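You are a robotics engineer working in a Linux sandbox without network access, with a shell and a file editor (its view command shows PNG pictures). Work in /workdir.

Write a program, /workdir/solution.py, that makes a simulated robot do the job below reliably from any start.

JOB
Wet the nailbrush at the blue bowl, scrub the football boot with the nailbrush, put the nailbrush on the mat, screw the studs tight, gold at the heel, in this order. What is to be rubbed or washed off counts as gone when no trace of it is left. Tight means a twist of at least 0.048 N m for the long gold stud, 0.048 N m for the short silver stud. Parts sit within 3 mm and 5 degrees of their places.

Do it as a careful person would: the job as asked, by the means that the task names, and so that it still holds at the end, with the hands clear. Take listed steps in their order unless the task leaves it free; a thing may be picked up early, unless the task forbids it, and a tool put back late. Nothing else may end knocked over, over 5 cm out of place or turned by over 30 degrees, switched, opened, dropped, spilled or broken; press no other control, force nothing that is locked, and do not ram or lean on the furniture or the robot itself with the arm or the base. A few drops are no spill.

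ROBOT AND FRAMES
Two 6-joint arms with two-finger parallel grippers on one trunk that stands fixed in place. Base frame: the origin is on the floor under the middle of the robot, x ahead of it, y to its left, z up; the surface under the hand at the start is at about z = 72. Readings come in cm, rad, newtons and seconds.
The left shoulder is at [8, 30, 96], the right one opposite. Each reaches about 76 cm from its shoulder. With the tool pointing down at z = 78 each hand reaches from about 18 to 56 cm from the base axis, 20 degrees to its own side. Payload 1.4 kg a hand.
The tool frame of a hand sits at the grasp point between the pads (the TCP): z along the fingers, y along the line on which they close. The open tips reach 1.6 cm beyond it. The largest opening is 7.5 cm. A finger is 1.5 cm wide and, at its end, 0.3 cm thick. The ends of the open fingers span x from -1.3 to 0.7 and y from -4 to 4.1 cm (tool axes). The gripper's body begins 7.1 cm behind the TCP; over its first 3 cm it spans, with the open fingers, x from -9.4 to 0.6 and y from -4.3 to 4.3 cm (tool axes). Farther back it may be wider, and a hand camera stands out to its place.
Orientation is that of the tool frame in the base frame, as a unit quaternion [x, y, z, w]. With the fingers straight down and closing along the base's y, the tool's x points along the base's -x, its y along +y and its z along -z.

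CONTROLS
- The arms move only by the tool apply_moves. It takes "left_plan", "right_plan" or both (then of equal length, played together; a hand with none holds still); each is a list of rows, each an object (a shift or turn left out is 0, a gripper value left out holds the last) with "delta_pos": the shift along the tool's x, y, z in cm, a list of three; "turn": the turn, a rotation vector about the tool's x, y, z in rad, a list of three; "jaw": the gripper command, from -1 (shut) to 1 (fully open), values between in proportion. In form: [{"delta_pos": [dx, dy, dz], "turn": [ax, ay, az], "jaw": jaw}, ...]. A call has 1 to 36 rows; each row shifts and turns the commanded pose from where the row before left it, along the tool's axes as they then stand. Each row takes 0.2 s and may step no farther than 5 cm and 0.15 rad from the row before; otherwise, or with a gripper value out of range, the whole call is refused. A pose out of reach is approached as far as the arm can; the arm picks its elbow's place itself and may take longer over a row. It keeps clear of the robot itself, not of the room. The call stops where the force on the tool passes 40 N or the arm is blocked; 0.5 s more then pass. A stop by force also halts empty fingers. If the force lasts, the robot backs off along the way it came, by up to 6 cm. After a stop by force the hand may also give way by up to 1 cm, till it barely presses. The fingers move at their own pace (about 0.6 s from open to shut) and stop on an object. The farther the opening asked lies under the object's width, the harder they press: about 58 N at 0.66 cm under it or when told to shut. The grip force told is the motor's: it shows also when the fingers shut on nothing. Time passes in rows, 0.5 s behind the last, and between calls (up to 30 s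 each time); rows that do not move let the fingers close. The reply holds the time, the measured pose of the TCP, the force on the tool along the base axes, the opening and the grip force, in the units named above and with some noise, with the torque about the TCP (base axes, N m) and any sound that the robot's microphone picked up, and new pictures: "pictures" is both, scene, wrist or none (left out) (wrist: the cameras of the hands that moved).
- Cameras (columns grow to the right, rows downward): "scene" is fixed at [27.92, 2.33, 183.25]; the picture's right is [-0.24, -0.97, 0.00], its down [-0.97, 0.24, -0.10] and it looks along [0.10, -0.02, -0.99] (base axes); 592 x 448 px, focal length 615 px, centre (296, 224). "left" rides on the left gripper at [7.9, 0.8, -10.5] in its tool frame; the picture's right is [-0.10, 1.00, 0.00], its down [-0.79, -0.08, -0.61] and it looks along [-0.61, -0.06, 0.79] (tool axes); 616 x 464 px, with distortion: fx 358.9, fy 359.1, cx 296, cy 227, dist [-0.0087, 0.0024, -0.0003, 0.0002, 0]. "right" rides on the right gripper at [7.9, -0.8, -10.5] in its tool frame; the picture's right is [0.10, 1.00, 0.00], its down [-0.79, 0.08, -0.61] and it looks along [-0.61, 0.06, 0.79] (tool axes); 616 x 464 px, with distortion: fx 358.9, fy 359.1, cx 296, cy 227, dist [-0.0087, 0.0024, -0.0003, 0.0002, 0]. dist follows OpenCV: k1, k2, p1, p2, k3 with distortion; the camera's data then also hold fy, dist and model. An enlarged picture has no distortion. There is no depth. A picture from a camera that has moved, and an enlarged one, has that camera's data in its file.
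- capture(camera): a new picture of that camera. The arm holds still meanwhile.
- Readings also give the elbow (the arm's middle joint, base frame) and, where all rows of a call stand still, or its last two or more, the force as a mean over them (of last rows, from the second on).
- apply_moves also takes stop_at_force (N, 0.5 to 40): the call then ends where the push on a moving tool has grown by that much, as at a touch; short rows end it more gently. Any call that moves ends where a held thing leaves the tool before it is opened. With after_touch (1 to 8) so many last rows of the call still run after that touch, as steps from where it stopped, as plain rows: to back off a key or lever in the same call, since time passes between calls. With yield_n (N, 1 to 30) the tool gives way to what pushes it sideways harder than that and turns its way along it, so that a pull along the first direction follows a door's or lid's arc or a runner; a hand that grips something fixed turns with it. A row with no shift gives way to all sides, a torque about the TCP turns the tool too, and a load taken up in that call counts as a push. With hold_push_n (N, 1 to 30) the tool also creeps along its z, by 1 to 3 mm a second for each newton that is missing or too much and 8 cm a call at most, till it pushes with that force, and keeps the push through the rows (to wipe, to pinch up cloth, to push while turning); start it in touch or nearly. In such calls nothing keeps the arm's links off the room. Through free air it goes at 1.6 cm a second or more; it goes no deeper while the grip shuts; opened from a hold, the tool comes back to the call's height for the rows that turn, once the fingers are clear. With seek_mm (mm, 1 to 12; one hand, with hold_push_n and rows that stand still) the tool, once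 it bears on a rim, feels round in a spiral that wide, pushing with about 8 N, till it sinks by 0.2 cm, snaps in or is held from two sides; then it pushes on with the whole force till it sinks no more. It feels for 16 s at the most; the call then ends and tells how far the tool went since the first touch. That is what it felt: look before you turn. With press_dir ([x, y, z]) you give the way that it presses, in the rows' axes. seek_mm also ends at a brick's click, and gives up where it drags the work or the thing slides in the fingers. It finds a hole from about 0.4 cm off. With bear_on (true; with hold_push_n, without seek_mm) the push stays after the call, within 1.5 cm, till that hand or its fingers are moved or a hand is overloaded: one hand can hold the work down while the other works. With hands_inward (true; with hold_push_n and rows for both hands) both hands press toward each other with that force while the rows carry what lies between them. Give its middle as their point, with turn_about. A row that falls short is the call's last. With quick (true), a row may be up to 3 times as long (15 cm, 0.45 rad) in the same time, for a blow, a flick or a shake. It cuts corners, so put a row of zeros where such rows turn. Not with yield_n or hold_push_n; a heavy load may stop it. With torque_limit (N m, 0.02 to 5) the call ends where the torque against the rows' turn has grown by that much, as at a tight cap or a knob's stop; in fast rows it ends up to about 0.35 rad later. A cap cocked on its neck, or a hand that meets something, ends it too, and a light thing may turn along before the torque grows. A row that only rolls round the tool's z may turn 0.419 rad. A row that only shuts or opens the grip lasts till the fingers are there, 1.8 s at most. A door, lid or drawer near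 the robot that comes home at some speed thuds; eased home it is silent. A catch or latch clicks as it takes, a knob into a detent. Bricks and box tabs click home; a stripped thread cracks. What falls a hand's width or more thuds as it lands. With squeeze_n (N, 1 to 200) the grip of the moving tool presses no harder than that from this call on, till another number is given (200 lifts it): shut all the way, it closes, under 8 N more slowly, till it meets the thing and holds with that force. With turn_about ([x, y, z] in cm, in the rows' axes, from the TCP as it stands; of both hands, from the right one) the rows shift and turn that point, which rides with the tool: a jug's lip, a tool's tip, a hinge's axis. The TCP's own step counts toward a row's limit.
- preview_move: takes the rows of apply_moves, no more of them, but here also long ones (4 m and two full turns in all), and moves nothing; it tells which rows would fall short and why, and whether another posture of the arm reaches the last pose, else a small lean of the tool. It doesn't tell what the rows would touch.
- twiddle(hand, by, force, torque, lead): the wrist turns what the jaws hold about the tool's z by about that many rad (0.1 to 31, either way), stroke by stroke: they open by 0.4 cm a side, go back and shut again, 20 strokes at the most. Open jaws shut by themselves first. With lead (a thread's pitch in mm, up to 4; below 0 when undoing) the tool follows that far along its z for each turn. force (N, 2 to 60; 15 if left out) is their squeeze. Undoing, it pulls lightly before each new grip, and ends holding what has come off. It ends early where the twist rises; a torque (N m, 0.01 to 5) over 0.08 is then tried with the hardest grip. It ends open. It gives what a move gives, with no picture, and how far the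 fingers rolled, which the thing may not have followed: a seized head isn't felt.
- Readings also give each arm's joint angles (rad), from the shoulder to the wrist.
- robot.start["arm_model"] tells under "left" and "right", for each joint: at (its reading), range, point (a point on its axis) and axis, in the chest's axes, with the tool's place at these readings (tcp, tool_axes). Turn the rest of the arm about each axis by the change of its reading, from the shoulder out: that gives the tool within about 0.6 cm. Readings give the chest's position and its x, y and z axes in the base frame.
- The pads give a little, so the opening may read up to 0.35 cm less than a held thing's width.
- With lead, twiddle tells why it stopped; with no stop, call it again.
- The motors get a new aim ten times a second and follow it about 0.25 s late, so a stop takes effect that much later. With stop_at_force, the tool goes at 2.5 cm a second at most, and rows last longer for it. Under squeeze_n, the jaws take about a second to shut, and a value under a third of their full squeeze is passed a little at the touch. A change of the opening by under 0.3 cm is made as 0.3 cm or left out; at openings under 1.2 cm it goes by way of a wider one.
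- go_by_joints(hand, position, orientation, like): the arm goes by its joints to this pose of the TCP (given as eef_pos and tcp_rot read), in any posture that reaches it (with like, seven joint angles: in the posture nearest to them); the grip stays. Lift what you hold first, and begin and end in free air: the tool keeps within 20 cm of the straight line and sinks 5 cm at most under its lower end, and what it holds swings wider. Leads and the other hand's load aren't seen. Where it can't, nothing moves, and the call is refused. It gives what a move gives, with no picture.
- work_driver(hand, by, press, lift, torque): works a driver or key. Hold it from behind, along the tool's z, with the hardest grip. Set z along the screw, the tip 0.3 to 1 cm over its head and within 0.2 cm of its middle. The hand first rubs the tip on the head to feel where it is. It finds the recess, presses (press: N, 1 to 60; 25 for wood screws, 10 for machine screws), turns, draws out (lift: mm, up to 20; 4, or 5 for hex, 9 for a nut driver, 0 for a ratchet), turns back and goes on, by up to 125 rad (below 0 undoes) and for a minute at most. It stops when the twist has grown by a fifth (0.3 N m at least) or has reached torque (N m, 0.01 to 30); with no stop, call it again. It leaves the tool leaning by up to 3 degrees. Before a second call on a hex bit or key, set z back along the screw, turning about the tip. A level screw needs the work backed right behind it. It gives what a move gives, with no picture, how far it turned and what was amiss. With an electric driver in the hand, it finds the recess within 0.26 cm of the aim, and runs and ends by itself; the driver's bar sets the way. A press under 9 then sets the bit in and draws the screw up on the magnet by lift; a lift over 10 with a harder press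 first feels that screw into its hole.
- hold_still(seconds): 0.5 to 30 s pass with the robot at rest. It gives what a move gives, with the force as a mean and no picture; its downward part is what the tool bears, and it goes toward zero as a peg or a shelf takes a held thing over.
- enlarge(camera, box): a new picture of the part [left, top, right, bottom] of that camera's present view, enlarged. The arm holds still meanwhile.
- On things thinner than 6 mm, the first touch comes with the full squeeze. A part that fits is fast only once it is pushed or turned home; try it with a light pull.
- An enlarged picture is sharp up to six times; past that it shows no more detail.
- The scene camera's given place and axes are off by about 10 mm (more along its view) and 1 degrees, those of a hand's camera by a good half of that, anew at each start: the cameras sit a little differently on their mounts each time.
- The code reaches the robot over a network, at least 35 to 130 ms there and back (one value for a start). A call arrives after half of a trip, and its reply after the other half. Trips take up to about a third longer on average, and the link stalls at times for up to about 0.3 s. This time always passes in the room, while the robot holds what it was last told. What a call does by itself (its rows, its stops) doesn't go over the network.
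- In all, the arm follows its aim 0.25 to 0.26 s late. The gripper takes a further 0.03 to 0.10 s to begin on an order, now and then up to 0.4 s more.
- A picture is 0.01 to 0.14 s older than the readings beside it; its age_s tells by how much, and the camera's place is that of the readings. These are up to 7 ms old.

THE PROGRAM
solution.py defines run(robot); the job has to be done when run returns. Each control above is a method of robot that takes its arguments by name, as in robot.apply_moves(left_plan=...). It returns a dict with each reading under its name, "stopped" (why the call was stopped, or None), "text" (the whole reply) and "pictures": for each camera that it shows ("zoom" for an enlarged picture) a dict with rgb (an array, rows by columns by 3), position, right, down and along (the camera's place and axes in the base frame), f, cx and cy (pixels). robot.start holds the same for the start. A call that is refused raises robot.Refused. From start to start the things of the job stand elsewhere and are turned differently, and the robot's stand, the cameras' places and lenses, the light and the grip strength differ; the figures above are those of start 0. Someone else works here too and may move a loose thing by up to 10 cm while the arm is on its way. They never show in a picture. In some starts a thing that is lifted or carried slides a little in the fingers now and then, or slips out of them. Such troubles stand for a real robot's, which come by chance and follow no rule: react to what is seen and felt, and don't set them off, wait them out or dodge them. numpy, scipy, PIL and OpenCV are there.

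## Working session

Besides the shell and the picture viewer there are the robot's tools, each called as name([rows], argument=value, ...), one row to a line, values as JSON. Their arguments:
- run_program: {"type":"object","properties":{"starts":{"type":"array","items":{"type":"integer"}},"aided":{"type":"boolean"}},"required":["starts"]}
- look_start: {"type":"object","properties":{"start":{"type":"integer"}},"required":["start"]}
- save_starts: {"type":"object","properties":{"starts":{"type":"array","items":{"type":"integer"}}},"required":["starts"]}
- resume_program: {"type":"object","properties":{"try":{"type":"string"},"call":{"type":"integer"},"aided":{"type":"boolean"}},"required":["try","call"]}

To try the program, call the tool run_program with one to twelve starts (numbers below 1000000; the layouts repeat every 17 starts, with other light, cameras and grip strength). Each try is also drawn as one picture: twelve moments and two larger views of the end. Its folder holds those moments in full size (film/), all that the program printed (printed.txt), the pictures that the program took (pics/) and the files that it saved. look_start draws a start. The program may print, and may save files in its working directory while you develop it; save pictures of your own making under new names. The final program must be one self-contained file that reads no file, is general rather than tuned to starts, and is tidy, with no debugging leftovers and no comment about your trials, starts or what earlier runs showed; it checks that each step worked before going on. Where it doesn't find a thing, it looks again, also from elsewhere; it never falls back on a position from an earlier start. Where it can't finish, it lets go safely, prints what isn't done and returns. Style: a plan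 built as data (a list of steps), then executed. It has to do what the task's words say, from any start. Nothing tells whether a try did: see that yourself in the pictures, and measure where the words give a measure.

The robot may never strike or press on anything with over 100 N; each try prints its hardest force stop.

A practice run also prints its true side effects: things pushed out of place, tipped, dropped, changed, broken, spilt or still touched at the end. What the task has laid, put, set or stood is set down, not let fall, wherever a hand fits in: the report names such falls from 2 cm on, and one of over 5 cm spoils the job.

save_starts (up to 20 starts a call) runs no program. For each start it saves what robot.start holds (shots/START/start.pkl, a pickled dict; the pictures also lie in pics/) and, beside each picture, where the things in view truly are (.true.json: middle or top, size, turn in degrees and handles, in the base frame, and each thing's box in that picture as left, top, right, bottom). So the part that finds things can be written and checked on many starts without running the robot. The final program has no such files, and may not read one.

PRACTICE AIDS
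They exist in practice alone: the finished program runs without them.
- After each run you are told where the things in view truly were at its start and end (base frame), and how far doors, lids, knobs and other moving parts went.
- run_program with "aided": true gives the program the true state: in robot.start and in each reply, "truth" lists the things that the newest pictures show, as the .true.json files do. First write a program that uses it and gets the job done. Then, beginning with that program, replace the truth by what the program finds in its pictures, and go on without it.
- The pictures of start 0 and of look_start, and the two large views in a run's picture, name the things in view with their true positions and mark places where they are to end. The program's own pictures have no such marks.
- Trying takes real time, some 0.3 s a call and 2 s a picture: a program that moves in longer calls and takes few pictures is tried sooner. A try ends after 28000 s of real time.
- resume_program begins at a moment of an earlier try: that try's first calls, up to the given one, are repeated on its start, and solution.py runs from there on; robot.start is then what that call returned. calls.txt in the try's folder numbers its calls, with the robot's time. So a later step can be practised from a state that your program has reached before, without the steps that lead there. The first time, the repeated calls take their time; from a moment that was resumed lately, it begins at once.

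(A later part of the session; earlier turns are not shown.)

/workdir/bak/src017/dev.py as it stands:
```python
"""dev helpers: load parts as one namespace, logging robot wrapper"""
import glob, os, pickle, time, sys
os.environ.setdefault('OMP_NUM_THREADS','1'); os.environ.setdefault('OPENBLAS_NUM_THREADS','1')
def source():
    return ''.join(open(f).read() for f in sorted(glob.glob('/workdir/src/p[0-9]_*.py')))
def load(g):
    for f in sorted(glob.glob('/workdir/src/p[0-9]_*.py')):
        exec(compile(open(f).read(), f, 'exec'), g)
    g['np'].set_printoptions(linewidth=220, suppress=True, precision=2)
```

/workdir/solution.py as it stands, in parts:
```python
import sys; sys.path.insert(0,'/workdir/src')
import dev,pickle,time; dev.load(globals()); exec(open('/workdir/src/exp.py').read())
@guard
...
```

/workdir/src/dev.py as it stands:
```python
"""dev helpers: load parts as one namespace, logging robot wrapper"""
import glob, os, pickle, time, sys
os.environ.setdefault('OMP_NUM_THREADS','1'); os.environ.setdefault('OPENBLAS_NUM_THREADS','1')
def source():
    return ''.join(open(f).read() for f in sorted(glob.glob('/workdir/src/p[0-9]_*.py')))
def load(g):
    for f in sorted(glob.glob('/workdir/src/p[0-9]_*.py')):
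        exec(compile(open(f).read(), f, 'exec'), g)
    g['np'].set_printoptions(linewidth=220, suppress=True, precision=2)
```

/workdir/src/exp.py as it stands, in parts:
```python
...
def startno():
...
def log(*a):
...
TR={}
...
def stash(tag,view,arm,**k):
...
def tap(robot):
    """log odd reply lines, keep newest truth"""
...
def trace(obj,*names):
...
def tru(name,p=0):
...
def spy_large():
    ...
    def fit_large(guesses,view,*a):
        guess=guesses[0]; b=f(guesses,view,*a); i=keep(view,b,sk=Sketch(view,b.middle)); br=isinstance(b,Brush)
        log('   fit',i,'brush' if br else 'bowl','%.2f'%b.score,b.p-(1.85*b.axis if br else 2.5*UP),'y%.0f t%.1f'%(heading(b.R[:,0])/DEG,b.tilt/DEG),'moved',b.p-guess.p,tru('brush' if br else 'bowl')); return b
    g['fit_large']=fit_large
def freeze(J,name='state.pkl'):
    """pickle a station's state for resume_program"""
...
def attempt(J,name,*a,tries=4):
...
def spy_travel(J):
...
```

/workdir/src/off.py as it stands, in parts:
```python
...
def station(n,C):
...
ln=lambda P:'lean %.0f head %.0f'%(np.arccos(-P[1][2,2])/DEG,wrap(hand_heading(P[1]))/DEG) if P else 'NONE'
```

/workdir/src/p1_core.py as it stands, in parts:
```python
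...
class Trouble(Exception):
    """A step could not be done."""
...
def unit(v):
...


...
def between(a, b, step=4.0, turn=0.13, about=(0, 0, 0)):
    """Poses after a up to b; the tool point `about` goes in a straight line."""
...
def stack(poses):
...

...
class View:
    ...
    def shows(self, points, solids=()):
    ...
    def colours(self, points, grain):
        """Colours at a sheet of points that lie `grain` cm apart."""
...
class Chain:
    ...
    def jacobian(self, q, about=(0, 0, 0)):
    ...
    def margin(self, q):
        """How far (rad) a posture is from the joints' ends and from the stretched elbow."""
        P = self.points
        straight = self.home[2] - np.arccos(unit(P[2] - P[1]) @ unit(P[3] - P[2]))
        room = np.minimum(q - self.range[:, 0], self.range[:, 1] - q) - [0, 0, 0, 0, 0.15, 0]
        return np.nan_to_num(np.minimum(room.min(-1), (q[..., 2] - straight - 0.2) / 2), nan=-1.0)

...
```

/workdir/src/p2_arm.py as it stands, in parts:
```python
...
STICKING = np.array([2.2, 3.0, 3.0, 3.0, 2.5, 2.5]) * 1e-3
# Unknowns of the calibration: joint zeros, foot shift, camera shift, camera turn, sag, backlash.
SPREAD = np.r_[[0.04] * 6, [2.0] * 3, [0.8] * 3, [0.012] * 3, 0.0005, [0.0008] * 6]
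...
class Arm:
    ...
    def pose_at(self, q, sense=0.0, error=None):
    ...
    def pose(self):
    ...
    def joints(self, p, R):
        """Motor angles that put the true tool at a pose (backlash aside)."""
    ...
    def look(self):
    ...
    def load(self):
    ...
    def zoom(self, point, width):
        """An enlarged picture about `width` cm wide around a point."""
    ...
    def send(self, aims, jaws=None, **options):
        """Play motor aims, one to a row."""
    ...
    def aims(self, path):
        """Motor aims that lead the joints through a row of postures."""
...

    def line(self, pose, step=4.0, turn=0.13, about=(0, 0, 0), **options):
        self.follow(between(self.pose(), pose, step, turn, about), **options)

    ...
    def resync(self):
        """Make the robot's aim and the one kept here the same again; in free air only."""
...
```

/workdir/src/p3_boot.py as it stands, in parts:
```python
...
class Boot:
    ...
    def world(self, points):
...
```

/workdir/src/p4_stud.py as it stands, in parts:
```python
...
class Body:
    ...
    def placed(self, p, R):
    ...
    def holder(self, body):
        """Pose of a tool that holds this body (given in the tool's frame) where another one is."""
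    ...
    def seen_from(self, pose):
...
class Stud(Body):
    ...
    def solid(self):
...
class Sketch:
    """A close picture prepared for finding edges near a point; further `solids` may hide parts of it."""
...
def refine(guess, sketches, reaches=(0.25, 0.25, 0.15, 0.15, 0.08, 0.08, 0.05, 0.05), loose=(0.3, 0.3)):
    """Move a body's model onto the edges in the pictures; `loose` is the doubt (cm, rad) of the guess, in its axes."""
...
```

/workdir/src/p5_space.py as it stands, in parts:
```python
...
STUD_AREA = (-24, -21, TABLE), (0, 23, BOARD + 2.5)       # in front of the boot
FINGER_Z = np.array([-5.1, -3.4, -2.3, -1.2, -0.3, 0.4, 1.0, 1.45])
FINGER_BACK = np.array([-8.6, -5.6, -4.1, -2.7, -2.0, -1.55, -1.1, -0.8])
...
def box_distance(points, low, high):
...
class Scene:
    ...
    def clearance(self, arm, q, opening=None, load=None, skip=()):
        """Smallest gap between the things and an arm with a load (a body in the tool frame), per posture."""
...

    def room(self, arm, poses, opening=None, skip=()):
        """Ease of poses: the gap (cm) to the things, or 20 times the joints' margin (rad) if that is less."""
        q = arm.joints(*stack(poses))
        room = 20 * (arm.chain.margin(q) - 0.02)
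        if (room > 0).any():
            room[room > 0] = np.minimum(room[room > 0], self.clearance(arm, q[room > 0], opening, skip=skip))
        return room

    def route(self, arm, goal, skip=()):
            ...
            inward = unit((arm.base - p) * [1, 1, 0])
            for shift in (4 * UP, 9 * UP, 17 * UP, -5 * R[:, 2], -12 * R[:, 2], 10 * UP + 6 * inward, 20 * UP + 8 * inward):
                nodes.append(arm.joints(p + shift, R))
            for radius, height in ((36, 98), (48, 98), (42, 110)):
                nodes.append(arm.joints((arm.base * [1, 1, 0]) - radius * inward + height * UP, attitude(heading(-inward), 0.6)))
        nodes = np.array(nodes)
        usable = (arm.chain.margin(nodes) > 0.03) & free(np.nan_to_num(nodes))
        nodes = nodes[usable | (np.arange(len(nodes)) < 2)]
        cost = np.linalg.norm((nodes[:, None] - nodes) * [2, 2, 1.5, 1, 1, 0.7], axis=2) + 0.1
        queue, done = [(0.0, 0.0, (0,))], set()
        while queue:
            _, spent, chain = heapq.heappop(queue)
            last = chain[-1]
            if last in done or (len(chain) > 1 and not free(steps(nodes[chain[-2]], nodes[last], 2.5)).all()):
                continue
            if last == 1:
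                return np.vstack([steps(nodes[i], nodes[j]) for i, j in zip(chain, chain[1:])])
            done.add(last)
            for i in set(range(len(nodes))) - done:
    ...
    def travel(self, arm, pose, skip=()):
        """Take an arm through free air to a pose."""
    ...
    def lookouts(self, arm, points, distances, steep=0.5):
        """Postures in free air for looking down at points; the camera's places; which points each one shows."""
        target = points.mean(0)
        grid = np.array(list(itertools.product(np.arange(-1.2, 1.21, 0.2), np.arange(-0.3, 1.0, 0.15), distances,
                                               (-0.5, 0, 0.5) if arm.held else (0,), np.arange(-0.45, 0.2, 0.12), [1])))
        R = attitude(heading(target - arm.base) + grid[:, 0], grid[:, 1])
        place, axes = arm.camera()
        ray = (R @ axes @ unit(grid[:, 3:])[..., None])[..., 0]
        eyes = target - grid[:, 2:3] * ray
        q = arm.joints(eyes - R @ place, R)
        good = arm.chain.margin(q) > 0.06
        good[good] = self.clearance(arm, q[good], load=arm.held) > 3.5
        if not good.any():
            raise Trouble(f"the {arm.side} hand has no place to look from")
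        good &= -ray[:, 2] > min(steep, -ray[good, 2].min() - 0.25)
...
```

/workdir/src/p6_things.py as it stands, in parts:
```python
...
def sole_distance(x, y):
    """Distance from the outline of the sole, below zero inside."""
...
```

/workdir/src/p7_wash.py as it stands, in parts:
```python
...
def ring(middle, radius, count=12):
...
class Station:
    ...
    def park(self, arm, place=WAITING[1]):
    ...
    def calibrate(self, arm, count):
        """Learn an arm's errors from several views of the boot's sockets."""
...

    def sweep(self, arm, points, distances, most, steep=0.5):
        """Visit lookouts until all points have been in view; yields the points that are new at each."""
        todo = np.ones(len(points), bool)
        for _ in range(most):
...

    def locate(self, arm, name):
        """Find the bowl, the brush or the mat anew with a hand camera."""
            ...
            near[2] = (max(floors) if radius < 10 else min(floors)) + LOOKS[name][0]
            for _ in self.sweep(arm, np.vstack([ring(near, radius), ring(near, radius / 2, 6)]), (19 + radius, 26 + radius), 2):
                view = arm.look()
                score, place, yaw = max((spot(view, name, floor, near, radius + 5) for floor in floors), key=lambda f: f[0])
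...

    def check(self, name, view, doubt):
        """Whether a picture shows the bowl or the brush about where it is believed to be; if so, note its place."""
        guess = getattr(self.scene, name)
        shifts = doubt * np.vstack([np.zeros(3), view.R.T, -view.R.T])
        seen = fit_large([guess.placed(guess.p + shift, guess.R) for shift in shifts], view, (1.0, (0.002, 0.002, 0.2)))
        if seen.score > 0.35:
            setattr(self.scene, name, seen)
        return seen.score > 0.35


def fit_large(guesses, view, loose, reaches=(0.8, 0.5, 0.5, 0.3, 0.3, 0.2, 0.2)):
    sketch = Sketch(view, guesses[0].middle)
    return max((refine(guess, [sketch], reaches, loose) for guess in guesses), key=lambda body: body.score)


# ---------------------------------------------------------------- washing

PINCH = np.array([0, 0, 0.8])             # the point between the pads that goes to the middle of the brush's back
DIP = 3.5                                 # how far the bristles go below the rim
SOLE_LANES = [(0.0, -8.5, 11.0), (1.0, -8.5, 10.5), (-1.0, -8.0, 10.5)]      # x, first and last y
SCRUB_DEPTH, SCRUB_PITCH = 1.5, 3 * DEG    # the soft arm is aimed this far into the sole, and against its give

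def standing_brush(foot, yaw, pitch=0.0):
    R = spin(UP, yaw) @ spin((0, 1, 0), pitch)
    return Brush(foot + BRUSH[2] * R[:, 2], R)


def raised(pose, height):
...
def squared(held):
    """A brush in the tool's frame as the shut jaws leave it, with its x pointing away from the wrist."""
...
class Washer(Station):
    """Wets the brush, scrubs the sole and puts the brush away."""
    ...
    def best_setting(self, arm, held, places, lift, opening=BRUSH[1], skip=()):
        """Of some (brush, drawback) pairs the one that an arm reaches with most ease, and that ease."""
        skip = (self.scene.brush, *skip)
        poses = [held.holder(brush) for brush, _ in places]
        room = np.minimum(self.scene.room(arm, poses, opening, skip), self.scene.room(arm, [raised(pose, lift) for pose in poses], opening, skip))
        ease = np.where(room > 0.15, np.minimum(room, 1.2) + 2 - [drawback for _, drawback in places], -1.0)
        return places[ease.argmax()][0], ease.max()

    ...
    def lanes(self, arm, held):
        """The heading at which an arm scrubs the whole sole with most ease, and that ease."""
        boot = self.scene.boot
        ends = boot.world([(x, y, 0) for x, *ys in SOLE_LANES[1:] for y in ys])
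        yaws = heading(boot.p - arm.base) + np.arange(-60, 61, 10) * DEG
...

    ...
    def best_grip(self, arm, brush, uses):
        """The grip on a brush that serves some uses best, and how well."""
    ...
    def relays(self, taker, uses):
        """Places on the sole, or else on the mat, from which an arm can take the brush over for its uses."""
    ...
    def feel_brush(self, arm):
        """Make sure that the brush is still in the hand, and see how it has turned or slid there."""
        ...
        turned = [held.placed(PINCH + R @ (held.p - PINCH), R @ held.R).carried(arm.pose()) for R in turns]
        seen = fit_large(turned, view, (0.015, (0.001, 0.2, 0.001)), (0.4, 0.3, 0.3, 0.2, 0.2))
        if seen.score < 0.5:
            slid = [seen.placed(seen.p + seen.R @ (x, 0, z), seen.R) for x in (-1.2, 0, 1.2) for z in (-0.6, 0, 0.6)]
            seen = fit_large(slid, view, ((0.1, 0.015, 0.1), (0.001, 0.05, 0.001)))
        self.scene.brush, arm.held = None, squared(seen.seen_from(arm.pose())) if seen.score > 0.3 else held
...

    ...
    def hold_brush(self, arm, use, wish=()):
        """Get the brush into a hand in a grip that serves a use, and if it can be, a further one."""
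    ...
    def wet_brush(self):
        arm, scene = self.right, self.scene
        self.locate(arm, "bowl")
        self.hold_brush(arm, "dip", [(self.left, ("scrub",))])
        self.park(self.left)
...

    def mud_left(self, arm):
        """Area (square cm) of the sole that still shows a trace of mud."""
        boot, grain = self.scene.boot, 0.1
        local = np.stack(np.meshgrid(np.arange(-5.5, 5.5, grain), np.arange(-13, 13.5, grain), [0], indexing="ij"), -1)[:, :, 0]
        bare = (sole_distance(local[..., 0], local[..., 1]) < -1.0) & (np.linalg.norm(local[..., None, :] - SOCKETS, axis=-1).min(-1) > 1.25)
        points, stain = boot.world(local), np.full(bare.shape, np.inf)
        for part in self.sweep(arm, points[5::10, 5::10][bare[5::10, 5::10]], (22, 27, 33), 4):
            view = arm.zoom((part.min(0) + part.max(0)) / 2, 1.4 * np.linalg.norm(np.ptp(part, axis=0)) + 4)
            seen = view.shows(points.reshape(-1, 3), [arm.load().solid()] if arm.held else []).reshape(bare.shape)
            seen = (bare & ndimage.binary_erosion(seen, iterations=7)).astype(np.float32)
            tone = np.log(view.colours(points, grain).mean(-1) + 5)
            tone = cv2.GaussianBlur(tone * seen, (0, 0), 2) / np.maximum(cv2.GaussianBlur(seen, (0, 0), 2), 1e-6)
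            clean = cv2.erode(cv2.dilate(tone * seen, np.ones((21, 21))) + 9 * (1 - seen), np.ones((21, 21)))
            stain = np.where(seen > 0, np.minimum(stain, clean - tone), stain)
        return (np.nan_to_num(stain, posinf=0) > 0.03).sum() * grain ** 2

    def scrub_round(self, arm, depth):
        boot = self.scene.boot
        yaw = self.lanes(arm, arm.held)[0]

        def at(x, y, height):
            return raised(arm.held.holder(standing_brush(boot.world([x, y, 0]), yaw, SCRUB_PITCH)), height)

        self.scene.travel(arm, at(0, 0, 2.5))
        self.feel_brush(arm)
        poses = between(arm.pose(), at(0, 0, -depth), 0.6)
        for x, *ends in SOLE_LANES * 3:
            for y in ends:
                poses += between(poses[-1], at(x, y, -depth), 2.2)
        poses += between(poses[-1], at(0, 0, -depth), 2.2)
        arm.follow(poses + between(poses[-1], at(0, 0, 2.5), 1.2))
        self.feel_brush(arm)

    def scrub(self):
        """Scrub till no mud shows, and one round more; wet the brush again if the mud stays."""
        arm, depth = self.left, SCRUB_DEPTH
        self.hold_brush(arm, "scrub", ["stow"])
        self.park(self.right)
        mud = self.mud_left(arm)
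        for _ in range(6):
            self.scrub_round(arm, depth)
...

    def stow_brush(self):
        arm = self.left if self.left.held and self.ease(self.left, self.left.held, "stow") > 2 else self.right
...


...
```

```bash
cd /workdir
cat > src/ed.py <<'E'
def sub(f,a,b):
    s=open(f).read(); assert s.count(a)==1,(f,a,s.count(a)); open(f,'w').write(s.replace(a,b))
def cut(f,a,b,new):
    s=open(f).read(); assert s.count(a)==1,(f,a,s.count(a)); i=s.index(a); j=s.index(b,i) if b else len(s); open(f,'w').write(s[:i]+new+s[j:])
C,A,B,D,S,T,W,F,P=['/workdir/src/'+n+'.py' for n in('p1_core','p2_arm','p3_boot','p4_stud','p5_space','p6_things','p7_wash','p8_fit','p9_plan')]
E
python3 - <<'E'
exec(open('/workdir/src/ed.py').read())
sub(C,'(q[..., 2] - straight - 0.2) / 2','(q[..., 2] - straight - 0.3) / 4')
sub(A,'''# Unknowns of''','''GIVE = 1 / np.array([80, 80, 80, 15, 10, 10])      # rad per N m
# Unknowns of''')
sub(A,'''    def line(self''','''    def push(self, poses, forces, about):
        """Go through poses while the tool point `about` pushes with a force (N) at each."""
        path = self.joints(*stack(poses))
        give = [GIVE * (force @ self.chain.jacobian(q, about)[:3]) / 100 for q, force in zip(path, forces)]
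        self.send(list(np.clip(np.add(self.aims(path), give), *(self.chain.range + [0.003, -0.003]).T)))

    def line(self''')
sub(S,'''FINGER_Z =''','''TABLE_AREA = (-23, -42, -99), (15, 22, 99)                # what is carried should stay above this
FINGER_Z =''')
sub(S,'''        cost = np.linalg.norm((nodes[:, None] - nodes) * [2, 2, 1.5, 1, 1, 0.7], axis=2) + 0.1
''','''        cost = np.linalg.norm((nodes[:, None] - nodes) * [2, 2, 1.5, 1, 1, 0.7], axis=2) + 0.1
        cost[:, 2:] += 0.2 * self.overhang(arm, nodes[2:])
''')
sub(S,'''    def room(self''','''    def overhang(self, arm, q):
        """How far beyond the table a loaded hand is."""
        return box_distance(self.boot.local(arm.pose_at(q)[0]), *TABLE_AREA).clip(0) if arm.held else np.zeros(len(q))

    def room(self''')
sub(S,'''self.clearance(arm, q[good], load=arm.held) > 3.5
''','''(self.clearance(arm, q[good], load=arm.held) > 3.5) & (self.overhang(arm, q[good]) == 0)
''')
cut(W,'    def sweep(','    def locate(','''    def visit(self, arm, points, distances, used, steep=0.5):
        """Go to a lookout for points, away from the camera places in `used`; which of the points it shows."""
        q, eyes, shown = self.scene.lookouts(arm, points, distances, steep)
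        worth = (shown * (1 - unit(points - eyes[:, None])[..., 2])).mean(1) - 0.03 * np.linalg.norm(q - arm.q, axis=1)
        for eye in used:
            worth -= 0.6 * np.exp(-np.linalg.norm(eyes - eye, axis=1) / 10)
        used.append(eyes[worth.argmax()])
        self.scene.travel(arm, arm.pose_at(q[worth.argmax()]))
        return shown[worth.argmax()]

''')
sub(W,'''            for _ in self.sweep(arm, np.vstack([ring(near, radius), ring(near, radius / 2, 6)]), (19 + radius, 26 + radius), 2):
''','''            points, used = np.vstack([ring(near, radius), ring(near, radius / 2, 6)]), []
            for _ in range(2):
                shown = self.visit(arm, points, (19 + radius, 26 + radius), used)
                points = points if shown.all() else points[~shown]
''')
cut(W,'    def check(','# ---------------------------------------------------------------- washing','''    def check(self, name, view, doubt):
        """Whether a picture shows the bowl or the brush about where it is believed to be; if so, note its place."""
        guess = getattr(self.scene, name)
        starts = [guess.placed(place, guess.R) for place in (guess.p, *ring(guess.p, doubt, 6))]
        fits = fit_large(starts, view, ((0.3, 0.3, 0.03), (0.002, 0.002, 0.2)))
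        fits = [seen for seen in fits if seen.score > 0.35 and abs(seen.p[2] - guess.p[2]) < 0.9]
        if fits:
            setattr(self.scene, name, fits[0])
        return bool(fits)


def fit_large(guesses, view, loose, reaches=(0.8, 0.5, 0.5, 0.3, 0.3, 0.2, 0.2)):
    """Fits of a large body begun at several guesses, the best one first."""
    sketch = Sketch(view, guesses[0].middle)
    return sorted((refine(guess, [sketch], reaches, loose) for guess in guesses), key=lambda body: -body.score)


''')
sub(W,'(0.4, 0.3, 0.3, 0.2, 0.2))','(0.4, 0.3, 0.3, 0.2, 0.2))[0]')
sub(W,'(0.001, 0.05, 0.001)))','(0.001, 0.05, 0.001)))[0]')
cut(W,'SOLE_LANES =','\n\ndef standing_brush','''SOLE_LANES, SOLE_ENDS = (0.0, 1.0, -1.0), (-10.5, 12.5)
SCRUB_FORCE, SCRUB_DRAG = 3.2, 0.4        # N, and the share of it that moves the brush along
''')
sub(W,'''        poses = [held.holder(brush) for brush, _ in places]
        room = np.minimum(self.scene.room(arm, poses, opening, skip), self.scene.room(arm, [raised(pose, lift) for pose in poses], opening, skip))
''','''        poses = [held.holder(brush) for brush, _ in places]
        room = np.min([self.scene.room(arm, [raised(pose, up) for pose in poses], opening, skip) for up in (-0.3, lift)], 0)
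''')
sub(W,'[(x, y, 0) for x, *ys in SOLE_LANES[1:] for y in ys]','[(x, y, 0) for x in SOLE_LANES[1:] for y in SOLE_ENDS]')
sub(W,'''        self.locate(arm, "bowl")
''','''        if not self.left.held:
            self.locate(arm, "bowl")
''')
cut(W,'    def mud_left(','    def stow_brush(','''    def mud_left(self, arm):
        """Area (square cm) of the sole that looks stained from every side; a shadow moves with the hand."""
        boot, grain = self.scene.boot, 0.1
        local = np.stack(np.meshgrid(np.arange(-5.5, 5.5, grain), np.arange(-12, 12.5, grain), [0], indexing="ij"), -1)[:, :, 0]
        bare = (sole_distance(local[..., 0], local[..., 1]) < -1.1) & (np.linalg.norm(local[..., None, :] - SOCKETS, axis=-1).min(-1) > 1.3)
        points, stained, used = boot.world(local), bare.copy(), []
        while len(used) < 4 and stained.sum() > 10:
            doubtful = points[stained][::1 + stained.sum() // 150]
            shown = self.visit(arm, doubtful, (22, 27, 33), used)
            part = doubtful[shown] if shown.any() else doubtful
            view = arm.zoom((part.min(0) + part.max(0)) / 2, 1.4 * np.linalg.norm(np.ptp(part, axis=0)) + 8)
            seen = view.shows(points.reshape(-1, 3), [arm.load().solid()]).reshape(bare.shape)
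            seen = (bare & ndimage.binary_erosion(seen, iterations=7)).astype(np.float32)
            tone = np.log(view.colours(points, grain).mean(-1) + 5)
            tone = cv2.GaussianBlur(tone * seen, (0, 0), 2) / np.maximum(cv2.GaussianBlur(seen, (0, 0), 2), 1e-6)
            clean = cv2.erode(cv2.dilate(tone * seen, np.ones((31, 31))) + 9 * (1 - seen), np.ones((31, 31)))
            stained &= (seen == 0) | (clean - tone > 0.03)
        return stained.sum() * grain ** 2

    def scrub_round(self, arm, force):
        boot = self.scene.boot
        yaw = self.lanes(arm, arm.held)[0]

        def at(x, y, height=0.0):
            return raised(arm.held.holder(standing_brush(boot.world([x, y, 0]), yaw)), height)

        self.scene.travel(arm, at(0, 0, 2.5))
        self.feel_brush(arm)
        arm.resync()
        poses = between(arm.pose(), at(0, 0), 0.8)
        forces = [np.zeros(3)] * len(poses)
        for x, y in [*itertools.product(SOLE_LANES * 3, SOLE_ENDS), (0, 0)]:
            stroke = between(poses[-1], at(x, y), 2.2)
            forces += [force * (SCRUB_DRAG * unit(stroke[-1][0] - poses[-1][0]) - UP)] * len(stroke)
            poses += stroke
        arm.push(poses + between(poses[-1], at(0, 0, 2.5), 0.9), forces + [np.zeros(3)] * 4, arm.held.foot)
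        self.feel_brush(arm)

    def scrub(self):
        """Scrub till no mud shows, and one round more; wet the brush again if the mud stays."""
        arm, force, mud = self.left, SCRUB_FORCE, np.inf
        self.hold_brush(arm, "scrub", ["stow"])
        self.park(self.right)
        for _ in range(5):
            self.scrub_round(arm, force)
            before, mud = mud, self.mud_left(arm)
            if mud <= 0.1:
                return self.scrub_round(arm, force)
            if mud > 0.6 * before:
                force = min(1.2 * force, 1.45 * SCRUB_FORCE)
        self.wet_brush()
        raise Trouble("some mud is left")

''')
s=open('src/exp.py').read()
s=s.replace("b=f(guesses,view,*a);","bs=f(guesses,view,*a); b=bs[0];").replace("tru('brush' if br else 'bowl')); return b","tru('brush' if br else 'bowl')); return bs")
open('src/exp.py','w').write(s)
E
cat > /tmp/t.py <<'E'
exec(open('/workdir/src/off.py').read())
for n in range(17):
    J,get=station(n,Washer); L,R,sc=J.left,J.right,J.scene; t=time.time()
    g,e=J.best_grip(R,sc.brush,('dip',(L,('scrub',)))); s='%d %s %.1f'%(n,ln(g),e)
    if g:
        held=squared(sc.brush.seen_from(g)); ch=[J.best_setting(R,held,J.relays(L,u),3,6.) for u in (('scrub','stow'),('scrub',))]
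        pl,e=ch[0] if ch[0][1]>ch[1][1]-.6 else ch[1]; s+=' relay %s %.1f'%(pl.foot,e); sc.brush=pl
        gs=[J.best_grip(L,pl,u) for u in (('scrub','stow'),('scrub',))]; g=gs[0][0] if gs[0][1]>max(0,gs[1][1]-.6) else gs[1][0]; s+=' L %s %.1f %.1f'%(ln(g),gs[0][1],gs[1][1])
        held=squared(pl.seen_from(g)); y,e=J.lanes(L,held); s+=' lane %.0f %.1f'%(y/DEG,e)
        for yy in (-10,12):
            P=held.holder(standing_brush(sc.boot.world([0,yy,0]),y)); q=L.joints(*P); Jm=L.chain.jacobian(q,held.foot); d=Jm@(GIVE*((-3.2*UP)@Jm[:3])/100); s+=' dz %.1f'%d[2]
    print(s,'%.0fs'%(time.time()-t))
E
python3 /tmp/t.py
```

```text
0 lean 40 head 94 3.2 relay [50.   1.  86.4] 3.2 L lean 40 head -90 3.2 3.2 lane 4 3.2 dz -1.8 dz -1.5 2s
1 lean 40 head 90 3.2 relay [50.   6.  86.4] 3.2 L lean 40 head 0 3.2 3.2 lane 0 3.2 dz -1.7 dz -1.5 2s
2 lean 55 head 34 2.1 relay [ 46.5 -13.   72.3] 2.3 L lean 40 head -60 3.2 3.2 lane 4 3.2 dz -2.0 dz -2.0 2s
3 lean 40 head 91 3.2 relay [50.   6.  86.4] 3.2 L lean 40 head 0 3.2 3.2 lane 0 3.2 dz -1.7 dz -1.5 2s
4 lean 50 head -25 2.6 relay [ 46.5 -18.   72.3] 2.7 L lean 40 head -60 3.2 3.2 lane -2 3.2 dz -2.1 dz -2.0 2s
5 lean 35 head 28 2.8 relay [50.   6.  86.4] 3.2 L lean 40 head 15 3.2 3.2 lane 0 3.2 dz -1.7 dz -1.5 2s
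6 lean 40 head -61 2.9 relay [ 41.5 -20.   72.3] 2.7 L lean 40 head -75 3.2 3.2 lane 2 3.2 dz -1.9 dz -1.7 2s
7 lean 40 head 110 3.2 relay [50.  11.  86.4] 3.2 L lean 40 head 45 3.2 3.2 lane -4 3.2 dz -1.7 dz -1.5 2s
8 lean 30 head -21 3.1 relay [50.   1.  86.4] 3.2 L lean 40 head 0 3.2 3.2 lane 4 3.2 dz -1.8 dz -1.5 2s
9 lean 50 head 85 2.7 relay [ 46.5 -20.   72.3] 2.3 L lean 40 head -45 2.8 3.1 lane -7 3.1 dz -2.3 dz -2.1 2s
10 lean 40 head -69 2.5 relay [ 46.5 -22.   72.3] 2.5 L lean 50 head -30 1.9 3.0 lane -11 3.1 dz -2.6 dz -2.3 1s
11 lean 30 head 14 2.8 relay [50.   1.  86.4] 3.2 L lean 40 head 0 3.2 3.2 lane 5 3.2 dz -1.8 dz -1.5 2s
12 lean 50 head 98 2.7 relay [55.  11.  86.4] 3.2 L lean 35 head 30 3.2 3.2 lane -3 3.2 dz -1.8 dz -1.6 2s
13 lean 40 head 115 2.7 relay [ 46.5 -18.   72.3] 2.7 L lean 40 head -60 3.2 3.2 lane -2 3.2 dz -2.1 dz -2.0 2s
14 lean 45 head 84 3.1 relay [55.   6.  86.4] 3.2 L lean 40 head 15 3.2 3.2 lane 2 3.2 dz -1.9 dz -1.7 2s
15 lean 40 head 114 3.2 relay [45.  11.  86.4] 3.2 L lean 40 head 15 3.2 3.2 lane 4 3.2 dz -1.4 dz -1.4 2s
16 lean 30 head 48 2.7 relay [ 36.5 -18.   72.3] 2.7 L lean 35 head -90 3.2 3.2 lane -4 3.2 dz -1.6 dz -1.4 2s
```

```bash
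cd /workdir; sed -i 's/SCRUB_FORCE, SCRUB_DRAG = 3.2, 0.4 /SCRUB_FORCE, SCRUB_DRAG = 3.0, 0.4 /' src/p7_wash.py; cat > solution.py <<'E'
import sys; sys.path.insert(0,'/workdir/src')
import dev,pickle,time; dev.load(globals()); exec(open('/workdir/src/exp.py').read())
@guard
def run(robot):
    n=startno(); tap(robot); spy_large(); J=Washer(robot); sc=J.scene; L,A=J.left,J.right; spy_travel(J)
    trace(J,'calibrate','locate','take_brush','set_brush','hold_brush','scrub_round','wet_brush','stow_brush')
    def mud(arm,real=J.mud_left):
        m=real(arm); log('MUD %.1f'%m,tru('boot')); return m
    J.mud_left=mud
    def tone(*a,real=bristle_tone):
        t=real(*a); log('  tone %.2f'%t); return t
    globals()['bristle_tone']=tone
    attempt(J,'find_things'); log(sc.boot.p,sc.boot.yaw,sc.bowl.p,sc.brush.p,sc.mat.p)
    for arm,c in ((L,5),(A,4)):
        attempt(J,'calibrate',arm,c); e=arm.error; log('cal',len(arm.sightings),arm.tips is not None,'%.2f'%arm.calibrate(),e[:6]/DEG,e[6:9],'boot',sc.boot.p,sc.boot.yaw/DEG)
    try:
        for s in ('wet_brush','scrub','stow_brush'): attempt(J,s,tries=2)
    except RuntimeError as e: print(e); return
    J.park(A); log('DONE cpu %.0f'%time.process_time())
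    attempt(J,'calibrate',L,7); boot=sc.boot; freeze(J)
    stash('clean',L.zoom(boot.p,30),L)
    g=np.array([(x,y,BOARD+1) for x in np.arange(-25,1,3.) for y in np.arange(-22,25,3.)]); g=boot.world(g[sole_distance(g[:,0],g[:,1])>2]); used=[]
    for i in range(7):
        shown=J.visit(L,g,(24,30),used,.75); v=L.look(); TR['t']=TR['all']; stash('survey',v,L,boot=(boot.p,boot.yaw),new=g[shown]); log('survey',len(g),shown.sum())
        g=g[~shown]
        if not len(g): break
E
echo
```

```text
(no output)
```

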